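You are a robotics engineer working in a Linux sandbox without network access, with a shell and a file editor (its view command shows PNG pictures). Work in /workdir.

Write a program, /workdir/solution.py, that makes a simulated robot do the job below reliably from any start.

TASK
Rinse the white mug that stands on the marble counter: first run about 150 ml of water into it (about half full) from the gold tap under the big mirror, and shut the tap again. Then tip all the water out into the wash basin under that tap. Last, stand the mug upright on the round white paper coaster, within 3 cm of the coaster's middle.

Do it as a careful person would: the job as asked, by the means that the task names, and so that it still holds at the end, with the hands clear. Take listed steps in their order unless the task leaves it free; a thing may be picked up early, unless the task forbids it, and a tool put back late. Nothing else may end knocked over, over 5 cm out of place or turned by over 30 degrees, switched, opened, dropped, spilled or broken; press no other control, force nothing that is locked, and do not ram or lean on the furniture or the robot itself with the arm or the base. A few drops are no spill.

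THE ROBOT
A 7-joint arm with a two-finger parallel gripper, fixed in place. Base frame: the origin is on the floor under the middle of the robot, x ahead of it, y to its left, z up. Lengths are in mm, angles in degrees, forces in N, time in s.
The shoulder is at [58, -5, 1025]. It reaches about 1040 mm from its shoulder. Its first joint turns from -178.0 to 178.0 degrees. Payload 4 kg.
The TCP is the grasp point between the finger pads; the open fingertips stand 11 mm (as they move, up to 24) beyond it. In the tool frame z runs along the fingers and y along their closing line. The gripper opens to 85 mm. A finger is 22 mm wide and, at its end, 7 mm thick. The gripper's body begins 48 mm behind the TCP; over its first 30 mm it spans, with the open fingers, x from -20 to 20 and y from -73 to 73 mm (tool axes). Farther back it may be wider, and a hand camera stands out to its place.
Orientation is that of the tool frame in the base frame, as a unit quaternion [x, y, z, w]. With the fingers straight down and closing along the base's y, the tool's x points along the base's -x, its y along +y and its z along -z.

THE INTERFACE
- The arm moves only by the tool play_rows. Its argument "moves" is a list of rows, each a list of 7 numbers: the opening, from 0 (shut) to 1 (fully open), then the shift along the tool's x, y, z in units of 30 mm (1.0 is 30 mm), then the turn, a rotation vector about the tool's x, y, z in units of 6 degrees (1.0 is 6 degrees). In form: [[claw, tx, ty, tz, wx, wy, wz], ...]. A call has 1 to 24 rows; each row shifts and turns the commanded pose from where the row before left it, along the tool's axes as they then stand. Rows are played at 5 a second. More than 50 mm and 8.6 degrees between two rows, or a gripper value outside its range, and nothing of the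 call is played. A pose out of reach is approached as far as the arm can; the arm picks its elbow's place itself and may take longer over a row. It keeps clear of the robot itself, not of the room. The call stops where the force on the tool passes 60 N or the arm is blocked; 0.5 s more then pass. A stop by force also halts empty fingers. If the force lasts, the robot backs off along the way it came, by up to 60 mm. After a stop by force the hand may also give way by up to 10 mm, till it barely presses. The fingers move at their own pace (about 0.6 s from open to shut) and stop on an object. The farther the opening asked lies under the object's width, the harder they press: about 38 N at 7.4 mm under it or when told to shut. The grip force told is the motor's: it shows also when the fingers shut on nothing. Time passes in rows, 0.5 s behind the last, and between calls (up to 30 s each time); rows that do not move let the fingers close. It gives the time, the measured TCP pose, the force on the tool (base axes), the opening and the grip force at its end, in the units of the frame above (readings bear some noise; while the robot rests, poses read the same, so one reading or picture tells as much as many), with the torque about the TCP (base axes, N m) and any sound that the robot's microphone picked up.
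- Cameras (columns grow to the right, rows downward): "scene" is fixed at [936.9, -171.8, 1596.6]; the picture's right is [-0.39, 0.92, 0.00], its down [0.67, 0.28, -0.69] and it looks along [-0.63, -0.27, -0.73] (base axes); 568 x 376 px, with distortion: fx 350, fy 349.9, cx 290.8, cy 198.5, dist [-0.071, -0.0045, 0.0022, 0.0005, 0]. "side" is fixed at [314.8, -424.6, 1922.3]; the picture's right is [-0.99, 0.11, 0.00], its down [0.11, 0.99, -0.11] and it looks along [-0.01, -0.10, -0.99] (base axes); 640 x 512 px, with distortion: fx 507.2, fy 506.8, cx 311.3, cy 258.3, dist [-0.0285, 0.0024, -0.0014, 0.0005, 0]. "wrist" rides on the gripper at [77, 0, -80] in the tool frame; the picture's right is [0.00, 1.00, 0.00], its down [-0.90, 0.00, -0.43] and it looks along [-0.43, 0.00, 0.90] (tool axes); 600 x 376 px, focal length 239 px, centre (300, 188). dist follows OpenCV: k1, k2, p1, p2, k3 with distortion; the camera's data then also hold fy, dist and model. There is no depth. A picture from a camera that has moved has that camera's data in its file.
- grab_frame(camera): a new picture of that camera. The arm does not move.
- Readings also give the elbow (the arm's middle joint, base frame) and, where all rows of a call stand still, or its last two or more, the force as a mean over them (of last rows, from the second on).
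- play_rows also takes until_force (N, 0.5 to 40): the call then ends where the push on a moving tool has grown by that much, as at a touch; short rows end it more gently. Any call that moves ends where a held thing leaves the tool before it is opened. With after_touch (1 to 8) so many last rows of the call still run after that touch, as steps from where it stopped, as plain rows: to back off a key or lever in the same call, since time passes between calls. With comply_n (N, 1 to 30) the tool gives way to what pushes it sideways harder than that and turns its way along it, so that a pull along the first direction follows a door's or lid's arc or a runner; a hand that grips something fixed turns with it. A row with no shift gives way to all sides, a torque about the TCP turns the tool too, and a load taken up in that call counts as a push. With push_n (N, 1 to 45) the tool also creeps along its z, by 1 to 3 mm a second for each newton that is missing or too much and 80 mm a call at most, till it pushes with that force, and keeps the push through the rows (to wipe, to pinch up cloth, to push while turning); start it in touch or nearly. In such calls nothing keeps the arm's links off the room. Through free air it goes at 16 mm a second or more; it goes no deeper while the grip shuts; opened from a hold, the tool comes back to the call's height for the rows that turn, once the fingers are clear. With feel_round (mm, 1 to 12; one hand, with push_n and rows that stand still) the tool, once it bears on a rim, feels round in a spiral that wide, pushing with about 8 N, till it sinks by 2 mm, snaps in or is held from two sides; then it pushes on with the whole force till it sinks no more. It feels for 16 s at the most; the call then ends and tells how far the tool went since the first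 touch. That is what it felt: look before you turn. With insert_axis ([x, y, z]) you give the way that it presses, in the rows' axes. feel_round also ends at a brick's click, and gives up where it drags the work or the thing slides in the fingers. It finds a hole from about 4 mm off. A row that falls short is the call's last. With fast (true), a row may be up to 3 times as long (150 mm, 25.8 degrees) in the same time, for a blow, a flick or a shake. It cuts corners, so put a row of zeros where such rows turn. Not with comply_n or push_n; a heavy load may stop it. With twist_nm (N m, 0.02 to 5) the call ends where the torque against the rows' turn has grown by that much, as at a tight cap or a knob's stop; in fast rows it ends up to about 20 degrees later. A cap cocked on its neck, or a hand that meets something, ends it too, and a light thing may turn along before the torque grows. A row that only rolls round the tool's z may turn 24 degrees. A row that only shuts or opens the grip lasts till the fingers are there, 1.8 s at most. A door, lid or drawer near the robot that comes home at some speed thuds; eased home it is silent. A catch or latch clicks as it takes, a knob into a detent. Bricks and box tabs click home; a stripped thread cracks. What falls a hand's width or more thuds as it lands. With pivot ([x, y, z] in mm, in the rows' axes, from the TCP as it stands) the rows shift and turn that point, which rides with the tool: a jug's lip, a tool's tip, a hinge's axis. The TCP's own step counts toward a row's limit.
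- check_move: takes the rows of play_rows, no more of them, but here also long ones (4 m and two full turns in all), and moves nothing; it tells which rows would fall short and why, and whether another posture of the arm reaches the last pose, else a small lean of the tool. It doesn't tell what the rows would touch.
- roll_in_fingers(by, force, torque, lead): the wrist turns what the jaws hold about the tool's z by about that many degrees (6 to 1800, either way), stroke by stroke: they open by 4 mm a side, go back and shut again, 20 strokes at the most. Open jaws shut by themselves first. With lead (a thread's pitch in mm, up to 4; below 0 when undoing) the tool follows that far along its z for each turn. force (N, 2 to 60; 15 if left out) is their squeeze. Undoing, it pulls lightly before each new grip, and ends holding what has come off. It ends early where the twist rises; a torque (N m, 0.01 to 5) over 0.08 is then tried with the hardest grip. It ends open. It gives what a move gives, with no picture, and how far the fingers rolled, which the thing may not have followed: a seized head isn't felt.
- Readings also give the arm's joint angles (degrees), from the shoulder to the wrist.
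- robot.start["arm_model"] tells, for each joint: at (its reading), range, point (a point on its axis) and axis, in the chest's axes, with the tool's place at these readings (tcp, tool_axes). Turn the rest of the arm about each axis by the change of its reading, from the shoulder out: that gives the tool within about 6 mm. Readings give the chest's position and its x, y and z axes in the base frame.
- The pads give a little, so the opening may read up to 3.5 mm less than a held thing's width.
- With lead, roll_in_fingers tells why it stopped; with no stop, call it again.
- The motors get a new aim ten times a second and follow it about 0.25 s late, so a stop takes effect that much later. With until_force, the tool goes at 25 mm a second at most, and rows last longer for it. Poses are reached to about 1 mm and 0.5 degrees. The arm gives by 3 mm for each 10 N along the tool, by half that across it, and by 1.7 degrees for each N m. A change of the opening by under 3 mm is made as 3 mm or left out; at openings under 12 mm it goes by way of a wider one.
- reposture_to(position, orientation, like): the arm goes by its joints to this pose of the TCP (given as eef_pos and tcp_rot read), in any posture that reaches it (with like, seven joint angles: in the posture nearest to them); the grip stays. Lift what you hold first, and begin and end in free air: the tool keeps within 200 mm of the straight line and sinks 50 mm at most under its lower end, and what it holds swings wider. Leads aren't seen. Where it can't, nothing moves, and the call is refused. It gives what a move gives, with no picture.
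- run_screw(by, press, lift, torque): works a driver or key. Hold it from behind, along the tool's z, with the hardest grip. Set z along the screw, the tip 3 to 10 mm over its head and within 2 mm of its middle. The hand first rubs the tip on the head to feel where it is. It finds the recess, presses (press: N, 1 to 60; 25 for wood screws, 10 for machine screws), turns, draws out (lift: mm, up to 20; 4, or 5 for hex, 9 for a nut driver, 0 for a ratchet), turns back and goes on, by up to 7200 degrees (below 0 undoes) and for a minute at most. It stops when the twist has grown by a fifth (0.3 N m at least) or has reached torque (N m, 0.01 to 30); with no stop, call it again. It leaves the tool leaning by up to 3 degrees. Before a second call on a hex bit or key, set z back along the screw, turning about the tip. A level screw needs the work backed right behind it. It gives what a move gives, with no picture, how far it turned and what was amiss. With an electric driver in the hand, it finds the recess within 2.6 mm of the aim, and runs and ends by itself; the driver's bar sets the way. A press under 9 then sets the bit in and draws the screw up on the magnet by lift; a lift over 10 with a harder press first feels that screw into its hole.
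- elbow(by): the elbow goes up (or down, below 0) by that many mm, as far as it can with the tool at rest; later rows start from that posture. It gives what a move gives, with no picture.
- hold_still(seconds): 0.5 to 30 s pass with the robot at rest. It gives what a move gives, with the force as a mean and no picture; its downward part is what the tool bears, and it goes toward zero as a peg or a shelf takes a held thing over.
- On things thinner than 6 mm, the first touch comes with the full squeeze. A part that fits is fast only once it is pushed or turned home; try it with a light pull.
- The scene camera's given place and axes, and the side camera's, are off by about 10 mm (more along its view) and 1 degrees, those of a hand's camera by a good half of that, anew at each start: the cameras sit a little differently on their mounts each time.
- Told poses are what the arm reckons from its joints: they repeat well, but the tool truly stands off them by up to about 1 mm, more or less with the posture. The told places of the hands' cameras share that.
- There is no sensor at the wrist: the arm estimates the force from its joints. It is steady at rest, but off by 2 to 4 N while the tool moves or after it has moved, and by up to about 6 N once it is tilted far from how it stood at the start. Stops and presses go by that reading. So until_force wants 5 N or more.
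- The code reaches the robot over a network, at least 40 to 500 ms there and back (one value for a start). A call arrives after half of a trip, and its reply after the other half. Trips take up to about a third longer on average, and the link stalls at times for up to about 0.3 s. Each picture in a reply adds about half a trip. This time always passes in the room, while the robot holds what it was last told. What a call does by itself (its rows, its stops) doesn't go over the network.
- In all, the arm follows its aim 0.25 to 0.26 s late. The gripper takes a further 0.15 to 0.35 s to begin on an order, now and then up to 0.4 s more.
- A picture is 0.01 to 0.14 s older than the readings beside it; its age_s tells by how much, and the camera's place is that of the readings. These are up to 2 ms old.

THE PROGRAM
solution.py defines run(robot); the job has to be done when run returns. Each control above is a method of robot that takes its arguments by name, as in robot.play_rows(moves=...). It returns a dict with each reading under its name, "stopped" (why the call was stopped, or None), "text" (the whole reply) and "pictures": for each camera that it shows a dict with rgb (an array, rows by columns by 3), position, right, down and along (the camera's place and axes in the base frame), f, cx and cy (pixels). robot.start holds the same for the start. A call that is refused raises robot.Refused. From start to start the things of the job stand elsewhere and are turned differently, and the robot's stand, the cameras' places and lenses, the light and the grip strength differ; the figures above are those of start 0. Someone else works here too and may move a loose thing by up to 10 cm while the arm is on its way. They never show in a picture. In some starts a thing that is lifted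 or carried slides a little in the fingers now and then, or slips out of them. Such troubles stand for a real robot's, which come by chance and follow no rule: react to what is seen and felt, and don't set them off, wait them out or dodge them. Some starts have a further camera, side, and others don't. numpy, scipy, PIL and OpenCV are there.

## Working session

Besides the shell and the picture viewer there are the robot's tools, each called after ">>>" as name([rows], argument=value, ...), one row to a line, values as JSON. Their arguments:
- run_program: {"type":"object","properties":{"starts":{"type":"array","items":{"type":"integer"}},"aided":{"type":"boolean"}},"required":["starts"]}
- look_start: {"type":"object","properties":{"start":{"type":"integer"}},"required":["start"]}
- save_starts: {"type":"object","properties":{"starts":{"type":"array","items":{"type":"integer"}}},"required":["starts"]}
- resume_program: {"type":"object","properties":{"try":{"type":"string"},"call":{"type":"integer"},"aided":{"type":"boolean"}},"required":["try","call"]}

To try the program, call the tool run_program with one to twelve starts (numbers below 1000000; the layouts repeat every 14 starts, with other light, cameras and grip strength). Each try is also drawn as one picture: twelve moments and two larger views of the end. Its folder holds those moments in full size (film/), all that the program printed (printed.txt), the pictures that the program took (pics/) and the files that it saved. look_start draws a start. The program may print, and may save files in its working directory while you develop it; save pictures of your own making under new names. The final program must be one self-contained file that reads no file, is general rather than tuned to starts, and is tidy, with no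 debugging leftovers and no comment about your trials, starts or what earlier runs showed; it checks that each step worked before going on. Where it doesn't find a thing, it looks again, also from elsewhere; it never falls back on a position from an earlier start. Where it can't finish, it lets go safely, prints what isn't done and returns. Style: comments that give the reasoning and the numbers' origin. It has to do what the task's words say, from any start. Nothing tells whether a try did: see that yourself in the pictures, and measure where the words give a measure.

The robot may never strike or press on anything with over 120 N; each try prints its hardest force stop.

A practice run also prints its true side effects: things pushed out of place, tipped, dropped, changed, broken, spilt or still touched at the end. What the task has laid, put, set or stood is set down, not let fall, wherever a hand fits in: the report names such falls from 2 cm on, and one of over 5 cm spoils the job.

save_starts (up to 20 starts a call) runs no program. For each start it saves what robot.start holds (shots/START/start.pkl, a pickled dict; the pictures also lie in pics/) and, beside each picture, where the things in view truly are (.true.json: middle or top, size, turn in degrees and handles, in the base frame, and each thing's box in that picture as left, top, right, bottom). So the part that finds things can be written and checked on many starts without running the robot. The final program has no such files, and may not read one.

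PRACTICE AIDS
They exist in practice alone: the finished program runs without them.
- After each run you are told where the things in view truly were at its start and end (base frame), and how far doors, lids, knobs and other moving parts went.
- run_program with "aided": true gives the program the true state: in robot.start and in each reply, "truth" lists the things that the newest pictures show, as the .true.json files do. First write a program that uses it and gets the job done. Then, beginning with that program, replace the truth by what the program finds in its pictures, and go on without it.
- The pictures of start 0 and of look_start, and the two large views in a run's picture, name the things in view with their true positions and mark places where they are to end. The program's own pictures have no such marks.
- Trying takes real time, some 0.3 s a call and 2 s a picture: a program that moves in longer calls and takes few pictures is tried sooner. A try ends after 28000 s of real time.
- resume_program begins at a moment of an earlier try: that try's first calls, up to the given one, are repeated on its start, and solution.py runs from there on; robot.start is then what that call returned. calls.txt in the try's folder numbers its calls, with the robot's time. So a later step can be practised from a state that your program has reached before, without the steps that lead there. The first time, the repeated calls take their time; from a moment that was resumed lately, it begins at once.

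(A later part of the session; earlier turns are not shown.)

```bash
cd /workdir && cat dev/p5_things.py
```

```text
# ---------------------------------------------------------------- mug, coaster and water

STEP = 2.0  # mm per cell of the plans in which circles are sought


def handle_curve(grown, angles):
    """The handle is a band 14 mm wide and 8 mm thick, bent to about half an ellipse."""
    a = np.radians(angles)
    return np.column_stack([OUTER + (33 + grown) * np.abs(np.sin(a)) ** 0.8, 0 * a, (31 + grown) * np.cos(a) - 46])


# Points on the mug in its own frame: origin in the rim's middle, z up its axis, x toward the handle.
BODY = np.vstack([ring(np.zeros(3), OUTER + 2, 16), ring(-MUG_HEIGHT * UP, OUTER - 1, 16)])
HANDLE = np.vstack([handle_curve(grown, np.linspace(0, 180, 13)) + [0, y, 0] for grown in (-4, 4) for y in (-7, 7)])


def cells(area, margin):
    return (np.arange(area[0] - margin, area[1] + margin, STEP),
            np.arange(area[2] - margin, area[3] + margin, STEP))


def ring_votes(plan, inner, outer, full, least, signed=True):
    """For each cell as a centre: the share of a circle where the plan's value at
    the outer radius exceeds the one at the inner radius by `full`. Hidden parts
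    are left out, as long as the share `least` of the circle is in sight."""
    votes, seen = np.zeros_like(plan), np.zeros_like(plan)
    for way in heading(np.arange(0, 360, 12))[:, :2]:
        a, b = (cv2.warpAffine(plan, np.column_stack([np.eye(2), way * r / STEP]), plan.shape[::-1],
                               flags=cv2.INTER_LINEAR | cv2.WARP_INVERSE_MAP, borderValue=np.nan)
                for r in (inner, outer))
        votes += np.nan_to_num(np.clip((b - a if signed else np.abs(b - a)) / full, -0.5, 1))
        seen += np.isfinite(b - a)
    return votes / np.maximum(seen, 30 * least)


def peaks(score, xs, ys, z, count=8):
    """The places of a score's highest local maxima, best first."""
    j, i = np.nonzero(score == maximum_filter(score, 5))
    order = np.argsort(-score[j, i])[:count]
    return [(np.array([xs[i[k]], ys[j[k]], z]), score[j[k], i[k]]) for k in order]


def fit_curves(view, curves, axes, reaches, masked=True):
    """Shift curves, each given as (points, kind of edge), along `axes` until they lie
    on edges. Returns the shift and the share of the points that match."""
    points, axes = np.vstack([curve for curve, _ in curves]), np.array(axes, float)
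    x = np.zeros(len(axes))
    for reach in reaches:
        parts = []
        for curve, kind in curves:
            pixels = view.project(curve + x @ axes)
            across = left_normals(pixels)
            offset, contrast = view.edges(pixels, across, reach, kind, masked)
            parts.append((pixels + offset[:, None] * across, across, contrast > (0.015 if kind == 'warmth' else 0.03)))
        found, across, seen = (np.concatenate(part) for part in zip(*parts))

        def misfit(x):
            return ((view.project(points + x @ axes) - found) * across).sum(1) * seen

        fit = least_squares(misfit, x, loss='cauchy', f_scale=max(0.6, reach / 4))
        x = fit.x
    return x @ axes, np.mean(seen & (np.abs(fit.fun) < reaches[-1] / 2))


LEVEL = np.eye(3)[:2]


def find_mug(view, area, ground):
    """The middle of the rim of the mug, standing on the given ground, or None.

    The rim is a light ring round a darker inside, and that inside is greyer
    than what lies around. Glasses have the marble's colour, and the coaster
    is as light inside as at its edge.
    """
    xs, ys = cells(area, 40)
    z = ground + MUG_HEIGHT
    score = ring_votes(view.plan(view.light, z, xs, ys), MOUTH - 4, MOUTH + 2, 0.1, 1.0)
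    best, best_share = None, 0.6
    for centre, votes in peaks(score, xs, ys, z):
        if votes > 0.5:
            shift, share = fit_curves(view, [(ring(centre, MOUTH, 72), 'step')], LEVEL, (4, 2.5))
            centre = centre + shift
            greyer = view.around(view.warmth, centre, 50, 62) - view.around(view.warmth, centre, 16, 32)
            darker = view.around(view.light, centre, 38, 39) - view.around(view.light, centre, 16, 32)
            if share > best_share and greyer > 0.04 and darker > 0.12:
                best, best_share = centre, share
    return best


def find_handle(views, mug):
    """The handle's azimuth about the axis of the mug's frame, and whether it clearly
    beats all others. Shadows and sheens are grey too, but only the handle has two sharp edges."""
    azimuths = np.arange(0, 360, 3.0)
    curves = np.array([mug.turned(azimuth).outer(handle_curve(0, np.linspace(20, 160, 21))) for azimuth in azimuths])
    votes = []
    for view in views:
        view = view.without(mug.outer(BODY), ring(DRAIN, 36))
        pixels = view.project(curves)
        across = left_normals(pixels) * view.focal / np.maximum(view.camera.inner(curves)[..., 2:], 1.0)  # 1 mm
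        slope = np.hypot(*np.gradient(view.light)) + 1.5 * np.hypot(*np.gradient(view.warmth))
        edges = [np.fmax.reduce([view.sample(slope, pixels + side * by * across) for by in range(4, 13, 2)])
                 for side in (-1, 1)]
        warmth = view.sample(view.warmth, pixels)
        greyer = np.ma.median(np.ma.masked_invalid(warmth), 0).filled(np.nan) - warmth
        votes.append(np.clip(greyer / 0.2, -1, 1) * np.minimum(np.fmin(*edges) / 0.1, 1))
    votes = np.hstack(votes)
    score = np.nansum(votes, 1) / np.maximum(np.isfinite(votes).sum(1), 9 * len(views))
    score = sum(np.roll(score, k) for k in range(-2, 3)) / 5
    best = azimuths[np.argmax(score)]
    return best, score[np.abs(wrap(azimuths - best)) > 40].max() < 0.65 * score.max() and score.max() > 0.25


def find_coaster(view, area):
    """The middle of the bare coaster, or None: a sharp-edged disc on the counter,
    greyer than the marble and, but for its print, no darker."""
    xs, ys = cells(area, 55)
    warmth, light = (view.plan(image, COUNTER, xs, ys) for image in (view.warmth, view.light))
    # The floor and the wooden box are far warmer or darker than marble; their edges don't count.
    marble = view.plan(view.warmth, COUNTER, *cells(COUNTER_AREA, -40))
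    other = (np.abs(warmth - np.nanmedian(np.append(marble, 0.4))) > 0.25) | (ys < FRONT_Y + 6)[:, None]
    other = cv2.dilate(other.astype(np.uint8), np.ones((5, 5))) > 0
    warmth[other] = light[other] = np.nan
    score = (ring_votes(warmth, COASTER - 4, COASTER + 5, 0.04, 0.6)
             + ring_votes(light, COASTER - 1.5, COASTER + 3.5, 0.08, 0.6, signed=False)) / 2
    for centre, votes in peaks(score, xs, ys, COUNTER):
        darker = view.around(view.light, centre, 56, 64) - view.around(view.light, centre, 10, 38)
        if votes > 0.72 and darker < 0.2:  # it gets about 0.9; glasses and shadows 0.6 at most
            return centre
    return None


def find_coaster_under(view, rim):
    """The middle of the coaster under the mug, or None. A third of its edge shows
    round the mug's foot; unlike a shadow's, that edge is sharp."""
    centres = rim - MUG_HEIGHT * UP + lattice(np.arange(-24.0, 25), np.arange(-24.0, 25), [0])
    inner, outer, beyond = (view.project(ring(np.zeros(3), COASTER + r, 72) + centres[:, None]) for r in (-2, 2, 5))
    a, b, c = (view.sample(view.light, pixels) for pixels in (inner, outer, beyond))
    greyer = view.sample(view.warmth, beyond) - view.sample(view.warmth, inner)
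    votes = (np.clip((np.abs(b - a) - np.abs(c - b)) / 0.04, -0.5, 1) + np.clip(greyer / 0.03, -0.5, 1)) / 2
    votes = np.nansum(votes, 1) / np.maximum(np.isfinite(votes).sum(1), 22)
    return centres[np.argmax(votes)] if votes.max() > 0.8 else None


def mouth_votes(view, rims, axes):
    """For mugs with these rims and axes, seen into from the hand: how well
    each one's rim matches the picture, and how well its inner bottom."""
    def pixels(points):
        return view.project(rims[:, None] + points @ axes.transpose(0, 2, 1))

    def rim_over(image, other):
        return view.sample(image, rim, False) - view.sample(image, other, False)

    # The near part of the rim is in the hand's shadow. The rest is lighter than the inside,
    # and greyer or lighter than what is behind it, unless that is the mug's own wall.
    outward, eye = arc(1, 120, -120, 31), (view.camera.p - rims)[:, None] @ axes
    inside, rim, outside = (pixels(r * outward) for r in (MOUTH - 2, MOUTH + 1.5, MOUTH + 5))
    apart = np.maximum(rim_over(view.light, outside) / 0.15, -rim_over(view.warmth, outside) / 0.08)
    apart[(eye * outward).sum(2) > OUTER] = 1
    votes = np.clip(np.minimum(rim_over(view.light, inside) / 0.15, apart), -0.5, 1)

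    # The bottom has a sharp edge too, but unlike the water's it is no change of colour.
    bottom = ring(-DEPTH * UP, BORE, 24)
    in_sight = np.linalg.norm(bottom + (eye - bottom) * DEPTH / (DEPTH + eye[..., 2:]), axis=2) < MOUTH - 4
    slope = np.hypot(*np.gradient(view.light)) - 1.5 * np.hypot(*np.gradient(view.warmth))
    sharp = np.clip(view.sample(slope, pixels(bottom), False) / 0.04, 0, 1) - 0.5
    return np.nan_to_num(votes).mean(1), np.nan_to_num(sharp * in_sight).mean(1)


def find_held(view, usual):
    """The middle of the rim of the mug between the fingers and its lean, or None.

    `usual` is the mug's frame in the usual grip, x pointing away from the palm.
    The pads let it slide, and turn about the line between them: that is the lean.
    The rim's apparent size gives its distance, and the bottom's place the lean.
    """
    def frames(x):  # from shifts along, across and up, and turns about the first two
        return usual.outer(x[:, :3]), usual.R @ turn_by(np.column_stack([x[:, 3:], 0 * x[:, 0]]))

    # It falls out beyond these shifts; leaning ahead, it meets the palm at 20 degrees.
    x = lattice(np.arange(-24, 21, 2.0), [-2.5, 0, 2.5], np.arange(-44, 9, 2.5), [0], np.arange(-60, 21, 6.0))
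    random = np.random.default_rng(0)
    for spread, keep in ((1.0, 100), (0.7, 30), (0.5, 10), (0.3, 4), (0, 1)):
        rim, bottom = mouth_votes(view, *frames(x))
        best = np.argsort(-rim - 0.7 * bottom)[:keep]
        shake = np.outer(np.linspace(0, spread, 4000 // keep), [1.2, 1.5, 1.5, 1.5, 3])
        x = (x[best, None] + shake * random.normal(size=(keep, *shake.shape))).reshape(-1, 5)
    if rim[best[0]] < 0.6:  # a true rim gets 0.7 to 1
        return None
    frame = Pose(*(part[0] for part in frames(x[:1])))
    curves = [(arc(MOUTH, 70, -70, 40), 'step'),
              (arc(OUTER, 120, 80, 20), 'either'), (arc(OUTER, -80, -120, 20), 'either')]
    shift, _ = fit_curves(view, [(frame.outer(points), kind) for points, kind in curves],
                          np.eye(3), (4, 3), masked=False)
    return frame.p + shift, x[0, 4] if abs(x[0, 4]) > 3 else 0.0  # less is within the noise


def find_water(view, rim):
    """The ml of water in the upright mug, seen from above; 0 if none shows.
    Water is bluer than the dry wall, and its edge tells how deep it lies."""
    centres = rim + lattice(np.arange(-6, 7, 1.5), np.arange(-6, 7, 1.5), -np.arange(6, DEPTH - 4, 2.0))
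    water, wall = (view.sample(view.warmth, view.project(ring(np.zeros(3), r) + centres[:, None]), False)
                   for r in (BORE - 1.5, BORE + 1.5))
    votes = np.nan_to_num(np.clip((wall - water) / 0.06, -0.5, 1)).mean(1)
    if votes.max() < 0.5:
        return 0.0
    centre = centres[np.argmax(votes)]
    shift, _ = fit_curves(view, [(ring(centre, BORE, 72), 'warmth')], np.eye(3), (3, 2), masked=False)
    return np.pi * BORE ** 2 * (DEPTH - (rim - centre - shift)[2]) / 1000


def stream_contrast(view):
    """How much bluer the bluest upright line under the spout is than both its sides."""
    pixels = view.project(line(STREAM + 918 * UP, STREAM + 870 * UP, 30))
    across = left_normals(pixels)[:, None] * np.arange(-13.0, 14.0)[:, None]
    warmth = view.sample(view.warmth, pixels[:, None] + across, False)
    return np.median(np.minimum(warmth[:, :-12], warmth[:, 12:]) - warmth[:, 6:-6], 0).max()


def without_mug(view, mug):
    """The view less the mug, which is round and grey like the coaster."""
    return view.without(mug.outer(BODY), mug.outer(HANDLE))


# ---------------------------------------------------------------- a mug that has fallen

def body_votes(view, middles, axes, slack):
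    """For bodies with these middles and axes: how well each matches the picture,
    give or take `slack` mm, and the share of its outline that is in sight."""
    radius, half, eye = MUG_WIDTH / 2, MUG_HEIGHT / 2, view.camera.p - middles
    along = (eye * axes).sum(1, keepdims=True)
    toward = eye - along * axes
    grazing = np.arccos(np.minimum(radius / np.linalg.norm(toward, axis=1, keepdims=True), 1))
    frames = np.stack([unit(toward), np.cross(axes, unit(toward)), axes], 1)

    def pixels(angles, r, z):
        local = np.stack(np.broadcast_arrays(r * np.cos(angles), r * np.sin(angles), z), -1)
        return view.project(middles[:, None] + local @ frames)

    # The outline has two straight sides and two arcs. Where the eye sees an
    # end's face, the arc is the far part of that circle.
    spread, parts = np.linspace(-0.85, 0.85, 8), []
    for end in (-1, 1):
        face = end * along > half
        span = np.where(face, np.pi - grazing, grazing)
        parts += [np.broadcast_arrays(np.pi * face + spread * span, end, span),
                  np.broadcast_arrays(end * grazing, spread, grazing ** 2 / 1.3)]
    angles, heights, weights = (np.hstack(part) for part in zip(*parts))
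    weights = weights / weights.sum(1, keepdims=True)
    inside, outside = (pixels(angles, radius + by, heights * (half + by)) for by in (-slack, slack))
    greyer = (view.sample(view.warmth, outside) - view.sample(view.warmth, inside)) / (0.08 + slack / 100)
    edge = np.abs(view.sample(view.light, outside) - view.sample(view.light, inside)) / 0.15
    outline = (0.7 * np.clip(greyer, -0.5, 1) + 0.3 * np.minimum(edge, 1)) * weights

    # A light ring round a darker inside tells the mouth from the foot.
    angles, near = np.radians(np.arange(0, 360, 22.5)), np.sign(along)
    rim, inside = (view.sample(view.light, pixels(angles, r, near * half)) for r in (MOUTH + 1.3, MOUTH - 1.5 - slack))
    mouth = np.nan_to_num(np.clip((rim - inside) / 0.25, -0.3, 1) - 0.3).mean(1, keepdims=True)
    facing = np.clip(2.5 * (np.abs(along) - half) / np.linalg.norm(eye, axis=1, keepdims=True) - 0.25, 0, 1)
    mouth = facing * np.where(near > 0, mouth, -np.maximum(mouth, -0.1))
    return np.nansum(outline, 1) + 0.6 * mouth[:, 0], (np.isfinite(outline) * weights).sum(1)


def find_body(views, area, ground):
    """The frame of the mug, however it stands, leans or lies, or None; its x
    is arbitrary. One view leaves the tilt in doubt, so there have to be several."""
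    def depth(axes):  # from the middle down to the lowest point
        return np.abs(axes[:, 2]) * MUG_HEIGHT / 2 + np.hypot(axes[:, 0], axes[:, 1]) * MUG_WIDTH / 2

    def votes_for(middles, axes, slack):
        votes, seen = np.sum([body_votes(view, middles, axes, slack) for view in views], 0)
        afloat = np.maximum(np.abs(middles[:, 2] - depth(axes) - ground - 2) - 3, 0)
        return votes / np.maximum(seen, 0.6 * len(views)) - 0.01 * afloat

    # The best places for each of 31 directions, with the mouth at either end...
    spots, guesses = lattice(np.arange(*area[:2], 9.0), np.arange(*area[2:], 9.0), [ground]), []
    for tilt, azimuths in ((0, [0]), (25, range(0, 360, 45)), (60, range(0, 360, 30)), (90, range(0, 180, 18))):
        for azimuth in azimuths:
            axes = np.tile(hand_pose(np.zeros(3), azimuth, tilt - 90).R[:, 2], (len(spots), 1))
            middles = spots + depth(axes)[:, None] * UP
            best = np.argsort(-votes_for(middles, axes, 8))[:2]
            guesses += [np.hstack([middles[best], end * axes[best]]) for end in (-1, 1)]
    # ...are shaken less and less, and fewer and fewer of them are kept.
    guesses, random = np.vstack(guesses), np.random.default_rng(0)
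    for slack, keep in ((6, 120), (5, 120), (4, 60), (3, 30), (2.5, 15), (2, 8), (2, 4), (2, 2), (2, 1)):
        count = max(40, 1200 // len(guesses))
        shake = np.outer(np.linspace(0, slack, count), np.repeat([0.8, 0.025], 3))
        tries = (guesses[:, None] + shake * random.normal(size=(len(guesses), count, 6))).reshape(-1, 6)
        tries[:, 3:] = unit(tries[:, 3:])
        votes = votes_for(tries[:, :3], tries[:, 3:], slack).reshape(-1, count)
        best = np.argsort(-votes.max(1))[:keep]
        guesses = tries[best * count + votes[best].argmax(1)]
    middle, axis = guesses[0, :3], guesses[0, 3:]
    mug = hand_pose(middle, azimuth_of(axis), -np.degrees(np.arcsin(axis[2]))).back(-MUG_HEIGHT / 2)
    # The mug gets 0.65 to 1.2, the bare basin up to 0.4, and a glass on the counter 0.55.
    return mug if votes.max() > (0.5 if ground == FLOOR else 0.63) else None
```

```bash
cd /workdir && cat dev/p3_room.py dev/p4_fit.py dev/p6_arm.py
```

```text
# ---------------------------------------------------------------- finding the basin

CELL = 6.0
GRID_X = np.arange(-1320.0, 1020.0, CELL)
GRID_Y = np.arange(0.0, 1080.0, CELL)
YAWS = np.arange(0.0, 360.0, 2.0)
# The robot stands before the counter with the basin in reach: these origins.
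STANDS = (slice(*np.searchsorted(GRID_Y, [440, 860])), slice(*np.searchsorted(GRID_X, [-700, 600])))


def slide(grid, dx, dy):
    """The grid's values dx, dy mm away from each cell."""
    return np.roll(grid, (-int(round(dy / CELL)), -int(round(dx / CELL))), (0, 1))


def patch_mean(grid, x0, x1, y0, y1):
    """For each cell as the room's origin: the mean over that patch of the room."""
    size = (int((x1 - x0) / CELL) // 2 * 2 + 1, int((y1 - y0) / CELL) // 2 * 2 + 1)
    return slide(cv2.blur(grid, size), (x0 + x1) / 2, (y0 + y1) / 2)


def evidence(contrast, full, slack=0):
    """A contrast as a vote from 0 to 1, allowed to lie `slack` cells off.
    What is out of sight gets a weak vote: it is neither found nor missing."""
    vote = np.nan_to_num(np.clip(contrast / full, 0, 1), nan=0.25)
    return cv2.dilate(vote, np.ones((2 * slack + 1,) * 2, np.uint8))


def basin_scores(view):
    """How well the fixed fittings match a picture, for each yaw and origin.

    The second basin and the mirror image have the same shape, but neither has
    both the counter's front edge before it and the dark joint on its right.
    """
    axis = np.arange(-1800.0, 1800.0, CELL / 2)
    layers = [(view.light, COUNTER), (view.light, FLOOR),
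              (view.warmth, KNOB[2]), (view.warmth, SPOUT_TOP - 15)]
    plans = np.dstack([cv2.GaussianBlur(view.plan(image, z, axis, axis), (3, 3), 0) for image, z in layers])
    left, right, near, far = OPENING
    scores = []
    for yaw in YAWS:
        R = turn_z(yaw)[:2, :2]
        warp = np.column_stack([2 * R, (R @ [GRID_X[0], GRID_Y[0]] - axis[0]) / (CELL / 2)])
        top, floor, brass, gold = cv2.split(cv2.warpAffine(
            plans, warp, (len(GRID_X), len(GRID_Y)),
            flags=cv2.INTER_LINEAR | cv2.WARP_INVERSE_MAP, borderValue=[np.nan] * 4))
        across_x = np.abs(slide(top, 6, 0) - slide(top, -6, 0))
        across_y = np.abs(slide(top, 0, 6) - slide(top, 0, -6))
        sides = evidence(across_x - 2 * across_y, 0.08, 1)
        ends = evidence(across_y - 2 * across_x, 0.08, 1)
        busy = evidence(np.hypot(across_x, across_y) - 0.04, 0.1)
        front = evidence(slide(top, 0, 12) - slide(top, 0, -12), 0.7)
        joint = evidence(np.minimum(slide(top, 12, 0), slide(top, -12, 0)) - top, 0.15, 1)
        around = [slide(floor, *step) for step in ((42, 0), (-42, 0), (0, 42), (0, -42))]
        drain = evidence(np.min(around, 0) - cv2.GaussianBlur(floor, (3, 3), 2), 0.6, 2)
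        spout = evidence(gold - np.maximum(slide(gold, 72, 0), slide(gold, -72, 0)), 0.25, 1)
        knob = evidence(brass - np.maximum(slide(brass, 54, 0), slide(brass, 0, -90)), 0.25, 1)
        box = evidence(brass - slide(brass, 0, -260), 0.4)
        score = (2 * patch_mean(front, -550, JOINT_X, FRONT_Y, FRONT_Y)
                 + patch_mean(joint, JOINT_X, JOINT_X, -350, 100)
                 + 0.5 * sum(patch_mean(sides, x, x, near, far) for x in (left, right))
                 + 0.5 * sum(patch_mean(ends, left, right, y, y) for y in (near, far))
                 + slide(drain, *DRAIN[:2])
                 + patch_mean(spout, 10, 10, 20, 150)
                 + 0.5 * slide(knob, *KNOB[:2])
                 + patch_mean(box, -620, -360, 70, 200) - patch_mean(box, -280, 330, -60, 40)
                 - patch_mean(busy, -300, 330, -345, -285)
                 - patch_mean(busy, left + 40, right - 40, near + 40, -80))
        scores.append(score[STANDS])
    return np.array(scores)


def rough_room(scores):
    """The best room frame from the scores of one or more pictures, and its lead
    over the best frame that is clearly another one."""
    # Cameras disagree by up to 3 cm and 2 degrees, so each may vote for its neighbours.
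    total = sum(maximum_filter(s, (3, 9, 9), mode=('wrap', 'nearest', 'nearest')) + 0.5 * s
                for s in scores)
    k, j, i = np.unravel_index(np.argmax(total), total.shape)
    R = turn_z(YAWS[k])
    origin = R @ [GRID_X[STANDS[1]][i], GRID_Y[STANDS[0]][j], 0.0]
    rivals = total.copy()
    rivals[np.abs(wrap(YAWS - YAWS[k])) <= 8, max(j - 15, 0):j + 16, max(i - 20, 0):i + 21] = -np.inf
    return Pose(origin, R), (total[k, j, i] - rivals.max()) / 1.5


# ---------------------------------------------------------------- fitting the room

def fittings(eye):
    """The fixed edges that a camera at this place sees well: (name, points, kind).

    A wall of the basin counts only where the camera looks at its face.
    """
    left, right, near, far = OPENING
    edges = [('front', line((-700, FRONT_Y, COUNTER), (340, FRONT_Y, COUNTER), 60), 'step'),
             ('joint', line((JOINT_X, -350, COUNTER), (JOINT_X, 80, COUNTER), 25), 'line'),
             ('drain', ring(DRAIN, DRAIN_RADIUS, 24), 'step')]
    walls = [(eye[0] > left + 100, (left, near + 15), (left, far - 15)),
             (eye[0] < right - 100, (right, far - 15), (right, near + 15)),
             (eye[1] < far - 100, (left + 15, far), (right - 15, far))]
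    for facing, a, b in walls:
        if facing:
            edges.append(('wall', line((*a, COUNTER), (*b, COUNTER), 25), 'step'))
            edges.append(('seam', line((*a, SEAM), (*b, SEAM), 25), 'line'))
    return edges


# Lower and front edges of the open finger pads (tool frame), dark on their right.
PAD_EDGES = [line((-11, -43.3, -2), (-11, -43.3, -18), 10), line((-11, 43.3, -18), (-11, 43.3, -2), 10),
             line((11, -48, 8.4), (11, -44.3, 8.4), 5), line((11, 44.3, 8.4), (11, 48, 8.4), 5)]


def fit_room(views, room, mount):
    """Fit the room's place and the wrist camera's true seat to wrist pictures.

    The camera is told to about 6 mm and 0.7 degrees only, too little for a mug
    that leaves 3.5 mm beside each finger. The fingers in the picture tie it to
    the hand, and the fittings from several sides settle the rest.
    Returns the room, the mount and the share of the edge points that match.
    """
    def unpack(x):
        return Pose(room.p + [x[0], x[1], 0], room.R @ turn_z(x[2])), Pose(x[3:6], turn_by(x[6:]))

    curves = [(view, *edge) for view in views for edge in fittings(room.inner(view.camera.p))]
    curves += [(view, 'pad', view.tool.outer(points), 'step') for view in views[:2] for points in PAD_EDGES]

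    def drawn(x):
        place, seat = unpack(x)
        return [view.project(points if name == 'pad' else place.outer(points), view.camera @ seat)
                for view, name, points, _ in curves]

    def misfit(x, found, normals, weights, scale):
        errors = ((np.vstack(drawn(x)) - found) * normals).sum(1) * weights
        # Wrong edges count for little (Cauchy's loss); the limits of belief count in full.
        errors = scale * np.sign(errors) * np.sqrt(np.log1p((errors / scale) ** 2))
        return np.concatenate([errors, x[:3] / [50, 50, 5], x[3:6] / 6, x[6:] / 0.7])

    x = np.concatenate([np.zeros(3), mount.p, Rotation.from_matrix(mount.R).as_rotvec(degrees=True)])
    for reach in (20, 10, 5, 3, 2.5):
        found, normals, weights, in_sight = [], [], [], []
        for (view, name, _, kind), pixels in zip(curves, drawn(x)):
            across = left_normals(pixels)
            offset, contrast = view.edges(pixels, across, reach, kind, masked=name != 'pad')
            # A wall's top and its seam lie a few pixels apart: they join once the fit is close.
            weights.append((contrast > 0.04) * (reach <= 5 or name not in ('wall', 'seam')))
            found.append(pixels + offset[:, None] * across)
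            normals.append(across)
            in_sight.append(np.isfinite(view.sample(view.light, pixels[None], name != 'pad')[0]))
        found, normals, weights = np.vstack(found), np.vstack(normals), np.concatenate(weights)
        fit = least_squares(misfit, x, args=(found, normals, weights, max(0.5, reach / 5)),
                            x_scale='jac', max_nfev=20)
        x = fit.x
    matched = weights & (np.abs(fit.fun[:len(weights)]) < 0.65)
    return (*unpack(x), matched.sum() / max(np.concatenate(in_sight).sum(), 100))


# ---------------------------------------------------------------- the arm

class Trouble(Exception):
    """A step went wrong; another go may mend it."""


# Shoulder in the base frame, upper arm, forearm and wrist to TCP, from the arm's model.
SHOULDER = np.array([58.0, -5.0, 1025.0])
UPPER_ARM, FOREARM, HAND = 420.8, 314.3, 309.5


def posture(tool, wrist_up):
    """Joint angles for a tool pose (base frame), with the elbow at its highest.
    Two postures of the wrist give each pose; `wrist_up` has joint 6 negative."""
    reach = tool.back(HAND).p - SHOULDER
    elbow = np.arccos(np.clip((reach @ reach - UPPER_ARM ** 2 - FOREARM ** 2) / (2 * UPPER_ARM * FOREARM), -1, 1))
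    lean = (np.arctan2(np.hypot(*reach[:2]), reach[2])
            - np.arctan2(FOREARM * np.sin(elbow), UPPER_ARM + FOREARM * np.cos(elbow)))
    swing, lean, elbow = azimuth_of(reach), np.degrees(lean), np.degrees(elbow)
    wrist = (turn_z(swing) @ turn_by([0, lean + elbow, 0])).T @ tool.R @ turn_z(180)
    twist, bend, roll = Rotation.from_matrix(wrist).as_euler('ZYZ', degrees=True)
    if wrist_up:
        twist, bend, roll = wrap(twist + 180), -bend, wrap(roll + 180)
    return [float(angle) for angle in (swing, lean, 0, elbow, -twist, bend, -roll)]


def measured(reading):
    return Pose(reading['eef_pos'], Rotation.from_quat(reading['tcp_rot']).as_matrix())


class Arm:
    """Moves and looks in the room's frame.

    Rows are steps from the pose last commanded, so that pose is kept in `aim`.
    """

    def __init__(self, robot):
        self.robot, self.reading = robot, robot.start
        self.room = self.mount = UNMOVED
        self.claw = 1.0
        self.aim = measured(self.reading)

    @property
    def pose(self):
        return self.room.inverse() @ measured(self.reading)

    @property
    def width(self):
        return self.reading['gripper_width']

    @property
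    def wrist_up(self):
        return self.reading['joint angles'][5] < 0

    @property
    def elbow_out(self):
        """Joint 3, which is 0 with the elbow at its highest."""
        return abs(self.reading['joint angles'][2])

    def lift_elbow(self):
        """Rows let the elbow drift sideways and down, toward the counter."""
        if self.elbow_out > 20:
            self.reading = self.robot.elbow(by=300)

    def rows_to(self, targets, step, turn):
        rows, at = [], self.aim
        for target in targets:
            goal = self.room @ target
            shift, spin = goal.p - at.p, at.turn_to(goal)
            count = int(max(1, np.ceil(np.linalg.norm(shift) / step), np.ceil(np.linalg.norm(spin) / turn)))
            for i in range(count):
                axes = at.R @ turn_by(spin * i / count)
                rows.append([self.claw, *(shift / count @ axes / 30), *(spin / count / 6)])
            at = goal
        return rows

    def play(self, targets, step, turn, **stop):
        """Go straight from pose to pose, at most `step` mm and `turn` degrees
        a row. Returns why the arm stopped early, or None."""
        # Two still rows let the lagging arm arrive before it is read or takes a picture.
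        rows = self.rows_to(targets, step, turn) + [[self.claw, 0, 0, 0, 0, 0, 0]] * (0 if stop else 2)
        self.aim = self.room @ targets[-1]
        # The elbow drifts from row to row, so a long move is split to lift it on the way.
        for number, part in enumerate(np.array_split(rows, np.ceil(len(rows) / 14))):
            if number:
                self.lift_elbow()
            self.reading = self.robot.play_rows(moves=part.tolist(), **stop)
            if self.reading['stopped']:
                break
        # After a stop, or further off than the arm's own 1 mm and its sag, the aim is where it is.
        if self.reading['stopped'] or not self.is_at(targets[-1], 3, 2):
            self.aim = measured(self.reading)
        return self.reading['stopped']

    def is_at(self, target, distance, angle):
        pose = self.pose
        return np.linalg.norm(pose.p - target.p) < distance and np.linalg.norm(pose.turn_to(target)) < angle

    def go(self, *targets, step=45, turn=8):
        """A move through free air, which has to arrive."""
        self.lift_elbow()
        stopped = self.play(targets, step, turn)
        if not stopped and not self.is_at(targets[-1], 3, 2) and self.is_at(targets[-1], 15, 6):
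            stopped = self.play(targets[-1:], step, turn)
        if stopped or not self.is_at(targets[-1], 4, 3):
            raise Trouble(stopped or 'a pose was out of reach')

    def feel(self, target, force):
        """A slow move that ends at a touch. Returns the mm left to the target."""
        self.play([target], 10, 4, until_force=force)
        return np.linalg.norm(self.pose.p - target.p)

    def swing(self, target, wrist_up=False, detour=None):
        """Go by the joints into a known posture, if need be by a detour or else by
        rows. The tool may sink 50 mm on the way, so both ends have to be high."""
        goal = self.room @ target
        try:
            self.reading = self.robot.reposture_to(
                position=goal.p.tolist(), orientation=Rotation.from_matrix(goal.R).as_quat().tolist(),
                like=posture(goal, wrist_up))
        except self.robot.Refused:
            if detour is None:
                return self.go(target)
            self.swing(detour, wrist_up)
            return self.swing(target, wrist_up)
        self.aim = goal
        if self.reading['stopped'] or not self.is_at(target, 4, 3):
            self.aim = measured(self.reading)
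            raise Trouble(self.reading['stopped'] or 'a pose was out of reach')

    def grip(self, claw):
        self.claw = claw
        self.reading = self.robot.play_rows(moves=[[claw, 0, 0, 0, 0, 0, 0]])

    def rest(self, seconds):
        self.reading = self.robot.hold_still(seconds=float(seconds))

    def picture(self):
        """A wrist view in the base frame, with the camera where it is told to be."""
        return View(self.robot.grab_frame(camera='wrist')['pictures']['wrist'], measured(self.reading))

    def look(self, view=None):
        """A wrist view in the room's frame, with the camera where it truly is."""
        view, inside = view or self.picture(), self.room.inverse()
        view.camera, view.tool = inside @ view.camera @ self.mount, inside @ view.tool
        return view
```

```bash
cd /workdir && sed -n 1,380p dev/p7_job.py
```

```text
# ---------------------------------------------------------------- places and grips

# The fingers dip by 45 degrees: they take the mug by its sides, the handle
# passes under the palm, and the camera looks straight into the mug. The rim is
# 24 mm above the TCP and 3 mm beyond it, which leaves 5 mm to the palm.
DIP = 45.0
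MUG_AXES = hand_pose(np.zeros(3), 0, DIP).R.T  # in the tool frame
RIM_IN_HAND = MUG_AXES @ [3.0, 0.0, 24.0]
# Pointing along the counter and a little toward the mirror, the hand fits
# lengthwise into the basin and passes in front of the spout.
ALONG = 160.0
TRAVEL = 1100.0  # the TCP's height for swings: 50 mm of sinking still clear the spout
CARRY = 35.0     # a carried mug's foot over the counter: as much as it can slide in the fingers
# The drinking glasses, 88 mm high, stand left of this; there the mug is carried over them.
GLASSES_X, OVER_GLASSES = -600.0, 105.0
PARK = np.array([-55.0, -120.0, FLOOR + MUG_HEIGHT])  # the rim, with the foot clear of drain and stream
STAGE = np.array([-55.0, -135.0, 880.0])  # the TCP where the mug has room to be turned every way

# Points on the open hand (tool frame): fingertips, body, camera and wrist.
HAND_POINTS = np.vstack([lattice([-11, 11], [-50, 50], [12]), lattice([-20, 20], [-73, 73], [-48, -78]),
                         lattice([60, 95], [-45, 0, 45], [-80]),
                         *(ring(-z * UP, 48, 8) for z in range(130, 331, 40))])
# Shut, the fingertips stand 24 mm beyond the TCP, and the fingers widen toward their links.
SHUT_POINTS = np.vstack([lattice([-11, 11], [-8, 8], [24]), lattice([-18, 18], [-40, 40], [-20]), HAND_POINTS[4:]])
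# What the hand sweeps through as it comes and closes: fingertips, their links, body and camera.
HAND_BOXES = np.array([(-11, 11, *y, -200, z) for side in (-1, 1)
                       for y, z in ((sorted((39 * side, 50 * side)), 12), (sorted((39 * side, 73 * side)), -15))]
                      + [(-20, 95, -73, 73, -200, -48)])

# All views keep the wrist 200 mm or more ahead of the shoulder; nearer, the arm has to lean back.
BASIN_VIEW = hand_pose((0, -165, 1150), 90, 65)
KNOB_VIEW = hand_pose((130, -60, 1080), 90, 50)
STREAM_VIEW = hand_pose((120, -70, 980), 140, 35)
OPEN_AIR = hand_pose((120, -70, TRAVEL), 140, 35)  # above that; here the wrist has room to change its posture
# The first two of these cover the counter between them; the others see behind things.
COUNTER_VIEWS = [hand_pose(p, azimuth, 52) for p, azimuth in (
    ((-130, -170, TRAVEL), 155), ((-380, -170, TRAVEL), 155),
    ((-480, -300, TRAVEL), 140), ((-330, -290, TRAVEL), 170))]
BASIN_VIEWS = [hand_pose((x, y, TRAVEL), azimuth, dip) for x, y, azimuth, dip in (
    (190, -190, 140, 55), (20, -130, 130, 62), (-110, -20, 115, 62), (-210, -170, 80, 62))]


def clearance(points, boxes=SOLIDS):
    """The least distance of some points from some boxes; negative inside one."""
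    outside = np.maximum(boxes[:, 0::2] - points[:, None], points[:, None] - boxes[:, 1::2])
    return (np.linalg.norm(np.maximum(outside, 0), axis=2) + np.minimum(outside.max(2), 0)).min()


def square(centre, half):
    return (centre[0] - half, centre[0] + half, centre[1] - half, centre[1] + half)


def at_height(pose, z):
    return Pose([*pose.p[:2], z], pose.R)


def hand_for(rim, azimuth, dip=DIP, held=RIM_IN_HAND):
    """The hand's pose that has the held mug's rim at a place."""
    hand = hand_pose(rim, azimuth, dip)
    return hand.shifted(-hand.R @ held)


def mug_in_hand(hand, held=RIM_IN_HAND, lean=0.0):
    """The held mug's frame: origin in the rim's middle, z along its axis."""
    return hand @ Pose(held, MUG_AXES @ turn_by([0, lean, 0]))


def between(a, b, count):
    """Poses at even steps from one to another, as the arm goes."""
    return [Pose(a.p + (b.p - a.p) * s, a.R @ turn_by(a.turn_to(b) * s)) for s in np.linspace(0, 1, count)]


def all_grips():
    """The hand's poses, in the mug's frame, that take it across its body near
    either end and stay off the handle. They are as deep as the usual grip."""
    ends = (UNMOVED, Pose(-MUG_HEIGHT * UP, turn_by([180, 0, 0])))
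    grips = [end @ hand_pose(-26.5 * UP, azimuth, dip, roll).back(6) for end in ends
             for azimuth in range(0, 360, 15) for dip in (0, 33, 45, 67, 90) for roll in (0, 180)[:1 + (dip < 90)]]
    return [grip for grip in grips if clearance(grip.inner(HANDLE), HAND_BOXES) > 2]


def rests():
    """Where to put a mug that the usual grip cannot take, and the cost of what is then left to do."""
    for turn, cost in ((10, 0), (40, 30), (90, 150), (150, 150)):  # best with its handle toward the hand
        yield from ((Pose(PARK, turn_z(ALONG + 180 + by)), cost) for by in (-turn, turn))
    # If it cannot be stood up in one move, on its side, best with its mouth toward the hand.
    # The handle then droops by 25 degrees; from any other angle it rolls there.
    for azimuth, far in ((0, 0), (20, 0), (180, 160)):
        for roll, cost in ((115, 250), (-115, 300), (70, 330), (-70, 380), (20, 400)):
            yield hand_pose([-20, -130, FLOOR + MUG_WIDTH / 2], azimuth, 0, roll).back(-MUG_HEIGHT / 2), cost + far
    # Failing that, still upside down, but turned so that it can be laid on its side next.
    yield Pose([*PARK[:2], FLOOR], turn_z(90) @ turn_by([180, 0, 0])), 700


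def strokes(mug, goal):
    """Ways for the shut fingers to come down behind the mug and push it toward a place: each
    is the hand's three stops, and a cost. Failing room behind it, they hook it or bear on its top."""
    middle, body = mug.outer(-MUG_HEIGHT / 2 * UP), mug.outer(BODY)
    length, upright = np.clip(np.linalg.norm((goal - middle)[:2]), 45, 80), mug.R[2, 2] > 0.9
    for aside in (0, -40, 40, -80, 80):
        way = heading(azimuth_of(goal - middle) + aside)
        back = ((middle - body) @ way).max()
        # The plug must not be pushed shut, so the mug is not moved toward it from close by.
        before, after = (np.linalg.norm((middle + by * way - DRAIN)[:2]) for by in (0, length))
        if after < min(before + 20, 75):
            continue
        for behind, cost in ((back + 18, 0), (back + 2, 30), (back - 12, 90), (0, 100 if upright else 300)):
            tip = np.array([*(middle - behind * way)[:2], body[:, 2].max() - 30])
            stroke = (length + max(behind - back, 0)) * way
            for azimuth in range(0, 360, 30):
                for dip in (50, 70, 85):
                    hand = hand_pose(tip, azimuth, dip).back(24)
                    yield [hand.shifted(60 * UP), hand, hand.shifted(stroke)], cost + abs(aside) + (85 - dip) / 2


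def way_in(hand):
    """The empty hand's stops on its way to a grip."""
    return [Pose([STAGE[0], -200, TRAVEL], hand.R), hand.back(130), hand]


def way_over(hand, goal):
    """The hand's stops with the mug: over the plug or the glasses to the stage, round, and down."""
    lifted = hand.shifted((OVER_GLASSES if hand.p[0] < GLASSES_X else 40) * UP)
    return [lifted, Pose([STAGE[0], -110, max(lifted.p[2], 830)], hand.R), Pose(STAGE, hand.R),
            Pose(STAGE, goal.R), goal.shifted(40 * UP)]


# ---------------------------------------------------------------- the job

class Job:
    def __init__(self, robot):
        self.robot, self.arm = robot, Arm(robot)
        self.rim = None      # where the standing mug was last seen
        self.handle = None   # its handle's azimuth; in the hand, from the fingers' azimuth
        self.held = None     # the rim in the tool frame, while the mug is in the hand
        self.lean = 0.0      # how far it has turned about the line between the fingers
        self.doubts = 0      # how often it was not as expected since it was last taken
        self.coaster = None
        self.knob = 0.0      # how far the knob is turned
        self.tap_open = False
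        self.water = 0.0     # ml in the mug; None after a fall

    @property
    def wrist_up(self):
        """The wrist's posture for taking the mug. In the basin, "down" has joint 7
        at its limit. Over the counter, "up" has joint 5 there, and the elbow sinks instead."""
        return self.rim is not None and self.rim[2] < COUNTER

    # ------------------------------------------------------------ looking round

    def rise(self):
        """Up to the height for swings, from under the spout by way of its front."""
        arm, pose = self.arm, self.arm.pose
        if pose.p[2] < TRAVEL - 25:
            if abs(pose.p[0] - STREAM[0]) < 170 and pose.p[1] > -110 and pose.p[2] < 950:
                arm.go(Pose([pose.p[0], -110, max(pose.p[2], 810)], pose.R))
            # Rising turns the last joint by up to 50 degrees, so it is rolled away from its limit.
            roll = arm.reading['joint angles'][6]
            top = Pose([pose.p[0], min(pose.p[1], -200), TRAVEL], pose.R).turned(roll - np.clip(roll, -110, 110))
            # It also bends the wrist; fingers that point back at the robot are turned outward for that.
            outward = np.cross(top.R[:, 2], unit(top.p - arm.room.inner(SHOULDER)))
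            tops = [Pose(top.p, turn_by(by * outward) @ top.R) for by in (0, 15, 30, 45)]
            arm.go(min(tops, key=lambda top: max(posture(arm.room @ top, False)[5], 105)))

    def travel(self, pose, wrist_up=False):
        self.rise()
        self.arm.swing(pose, wrist_up, OPEN_AIR)

    def view_from(self, pose):
        self.travel(pose, self.wrist_up)
        return self.arm.look()

    def find_room(self):
        """Find the washstand in the first pictures, then fit it from close by."""
        arm = self.arm
        arm.room = arm.mount = UNMOVED
        scores = [basin_scores(View(picture, measured(self.robot.start) if name == 'wrist' else None))
                  for name, picture in self.robot.start['pictures'].items()]
        lookout = np.array([*measured(self.robot.start).p[:2], 1190.0])
        arm.go(at_height(arm.pose, lookout[2]))
        for aside in (0, 60, -60, None):
            room, lead = rough_room(scores)
            if lead > 1.0 or aside is None:  # one fitting more than any rival has
                arm.room = room
                arm.swing(BASIN_VIEW)
                views = [arm.picture()]
                scores.append(basin_scores(views[0]))
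                room, mount, share = fit_room(views, rough_room(scores[-1:])[0], UNMOVED)
                if share > 0.55:  # a true fit matches about 0.8, the rest being hidden or glaring
                    break
            if aside is None:
                raise Trouble('the basin was not found')
            # Turning on the spot is safe wherever the furniture is.
            arm.room = UNMOVED
            arm.swing(hand_pose(lookout, azimuth_of(lookout) + aside, 50))
            scores.append(basin_scores(arm.picture()))
        arm.room, arm.mount = room, mount
        for pose in (*COUNTER_VIEWS[:2], KNOB_VIEW):
            arm.swing(pose)
            views.append(arm.picture())
        arm.room, arm.mount, share = fit_room(views, room, mount)
        if share < 0.55:
            raise Trouble('the pictures of the washstand do not agree')
        for view in views:
            rim = find_mug(arm.look(view), COUNTER_AREA, COUNTER)
            self.rim = self.rim if rim is None else rim

    def search_mug(self):
        """If the mug is lost, shut the tap, find the mug and stand it up if need be."""
        for _ in range(4):
            if self.rim is not None or self.held is not None:
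                return
            regions = [(COUNTER_VIEWS, COUNTER_AREA, COUNTER), (BASIN_VIEWS, BASIN_AREA, FLOOR)]
            if self.arm.pose.p[0] > OPENING[0]:
                regions.reverse()
            self.shut_tap()
            for poses, area, ground in regions:
                views = [self.view_from(pose) for pose in poses]
                mug = find_body(views, area, ground)
                if mug:
                    break
            else:
                raise Trouble('the mug was not found')
            if mug.R[2, 2] > np.cos(np.radians(8)):
                self.rim = np.array([*mug.p[:2], ground + MUG_HEIGHT])
            else:
                self.stand_up(mug, views, ground)
        raise Trouble('the mug could not be stood up')

    def search_coaster(self):
        """If the coaster's place isn't known, look for it with the mug out of the way."""
        if self.coaster is not None:
            return
        if self.held is not None or self.rim[2] > COUNTER:
            self.take()
            self.park()
        for pose in COUNTER_VIEWS:
            self.coaster = find_coaster(self.view_from(pose), COUNTER_AREA)
            if self.coaster is not None:
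                return
        raise Trouble('the coaster was not found')

    def doubt(self, why):
        """Give up this go at the mug. Once, the fingers may merely have hidden it.
        After that it counts as lost: it may lie, or lean on its handle."""
        self.doubts += 1
        if self.doubts > 1:
            self.rim = None
        raise Trouble(why)

    def see_mug(self):
        """Look at the standing mug again. Returns the view and how far the mug has moved."""
        view, before = self.arm.look(), self.rim
        rim = find_mug(view, square(before, 130), before[2] - MUG_HEIGHT)
        if rim is None:
            self.doubt('the mug is not where it was')
        self.rim = rim
        return view, np.linalg.norm(rim - before)

    def see_held(self):
        """Measure how the mug now sits in the fingers. Returns the view and how far its
        rim or its foot has moved in them; if it isn't made out, that is infinite."""
        view = self.arm.look()
        found = find_held(view, mug_in_hand(view.tool))
        if found is None:
            return view, np.inf
        ends = [np.zeros(3), -MUG_HEIGHT * UP]
        before = mug_in_hand(UNMOVED, self.held, self.lean).outer(ends)
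        self.held, self.lean = view.tool.inner(found[0]), found[1]
        return view, np.linalg.norm(mug_in_hand(UNMOVED, self.held, self.lean).outer(ends) - before, axis=1).max()

    # ------------------------------------------------------------ taking and setting down

    def strain(self, way, points=HAND_POINTS, usual_grip=False):
        """How bad the worst pose on a way of the hand is: 0 if it keeps 15 mm from
        the solids and the joints have room, and over 120 if it would touch."""
        elbow, twist, bend, roll = np.array([posture(self.arm.room @ hand, False)[3:] for hand in way]).T
        cost = 3 * max(0, 35 - min(elbow), max(elbow) - 132) + 10 * max(0, max(bend) - 112)
        if not usual_grip:  # joints 5 and 7 cannot turn right round, and a straight wrist spins them
            roll = np.degrees(np.unwrap(np.radians(roll)))
            cost += 10 * max(0, *(abs(roll) - 160)) + 4 * max(0, 20 - min(bend), *(abs(twist) - 140))
        return cost + 8 * max(0, 15 - clearance(np.vstack([hand.outer(points) for hand in way])))

    def best_azimuth(self, rim, choices):
        """The least awkward way for the fingers to point at a mug there, and its cost."""
        costs = [self.strain([hand_for(rim, azimuth).back(by) for by in (0, 60, 120)], usual_grip=True)
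                 + abs(wrap(azimuth - ALONG)) for azimuth in choices]
        return choices[np.argmin(costs)], min(costs)

    def hover(self, wish):
        """A pose, pointing about as wished, from which the camera sees the mug from above."""
        poses = {azimuth: hand_for(self.rim, azimuth).back(120).shifted(80 * UP) for azimuth in range(90, 221, 10)}
        return poses[min(poses, key=lambda azimuth: abs(azimuth - wish) + self.strain(
            [at_height(poses[azimuth], z) for z in np.linspace(poses[azimuth].p[2], TRAVEL, 5)], usual_grip=True))]

    def inspect(self):
        """Find the standing mug's exact place and its handle."""
        arm, hover = self.arm, self.hover(ALONG)
        if not arm.is_at(hover, 160, 40) or arm.wrist_up != self.wrist_up or arm.elbow_out > 35:
            self.travel(at_height(hover, TRAVEL), self.wrist_up)
        views = []
        for aside in (0, -25, 25, 0):
            arm.go(self.hover(ALONG + aside))
            view, moved = self.see_mug()
            views = views + [view] if moved < 5 else [view]
            self.handle, clear = find_handle(views, Pose(self.rim, np.eye(3)))
            if clear and moved < 15:
                return

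    def take(self):
        """Pick the mug up, unless it is in the hand already."""
        arm = self.arm
        if self.held is not None:
            return
        for _ in range(2):
            self.inspect()
            # Within 25 degrees the handle stays under the palm and clear of the fingers.
            azimuth, cost = self.best_azimuth(self.rim, self.handle + np.arange(155, 206, 5))
            if cost < 120 and abs(wrap(azimuth - ALONG)) < 50:
                break
            self.turn_mug()
        else:
            raise Trouble('the hand has no room at the mug')

        # Someone may move the mug while the hand comes. At both of these distances the
        # fingertips are still above the rim, and it has to stand still from look to look.
        distance = 110
        for _ in range(8):
            arm.go(hand_for(self.rim, azimuth).back(distance))
            _, moved = self.see_mug()
            if moved > 15:
                raise Trouble('the mug was moved')
            if moved < 2.5 and distance == 70:
                break
            distance = 70 if moved < 4 else 110
        else:
            raise Trouble('the mug does not stand still')

        missing = arm.feel(hand_for(self.rim, azimuth), 8)
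        rim, lean = find_held(arm.look(), mug_in_hand(arm.pose)) or (np.inf, 0)
        self.close_on_mug(missing < 5 and np.linalg.norm(rim - self.rim) < 7 and abs(lean) < 12)
        self.held, self.handle = arm.pose.inner(self.rim), wrap(self.handle - azimuth)
        self.lean, self.doubts = 0.0, 0
        self.carry(arm.pose.shifted(CARRY * UP), step=12)

    def close_on_mug(self, in_place):
        """Grip, if the mug is in place; draw back unless the fingers then read its width."""
        if in_place:
            self.arm.grip(0.0)
        if abs(self.arm.width - MUG_WIDTH) > 3.5:  # the pads give by up to that much
            self.let_go()
            self.doubt('the mug did not come between the fingers')

    def let_go(self):
        self.arm.grip(1.0)
        self.arm.go(self.arm.pose.back(110), step=25)

    def carry(self, *poses, step=30, turn=6):
        """Move with the mug, gently enough for the water, and notice if it is lost."""
        try:
            self.arm.go(*poses, step=step, turn=turn)
        except Trouble:
            self.arm.rest(0.6)  # the time that the fingers need to close on nothing
            raise
        finally:
            self.check_held()

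    def check_held(self):
        if self.arm.width < MUG_WIDTH - 20:
            self.rim = self.held = self.water = None
            self.arm.grip(1.0)
            raise Trouble('the mug slipped out of the fingers')

    def holding(self, rim, azimuth=ALONG, dip=DIP):
        """The hand's pose that has the rim at a place; it makes up for the mug's lean."""
        return hand_for(rim, azimuth, dip - self.lean, self.held)

    def lower(self, hand):
```

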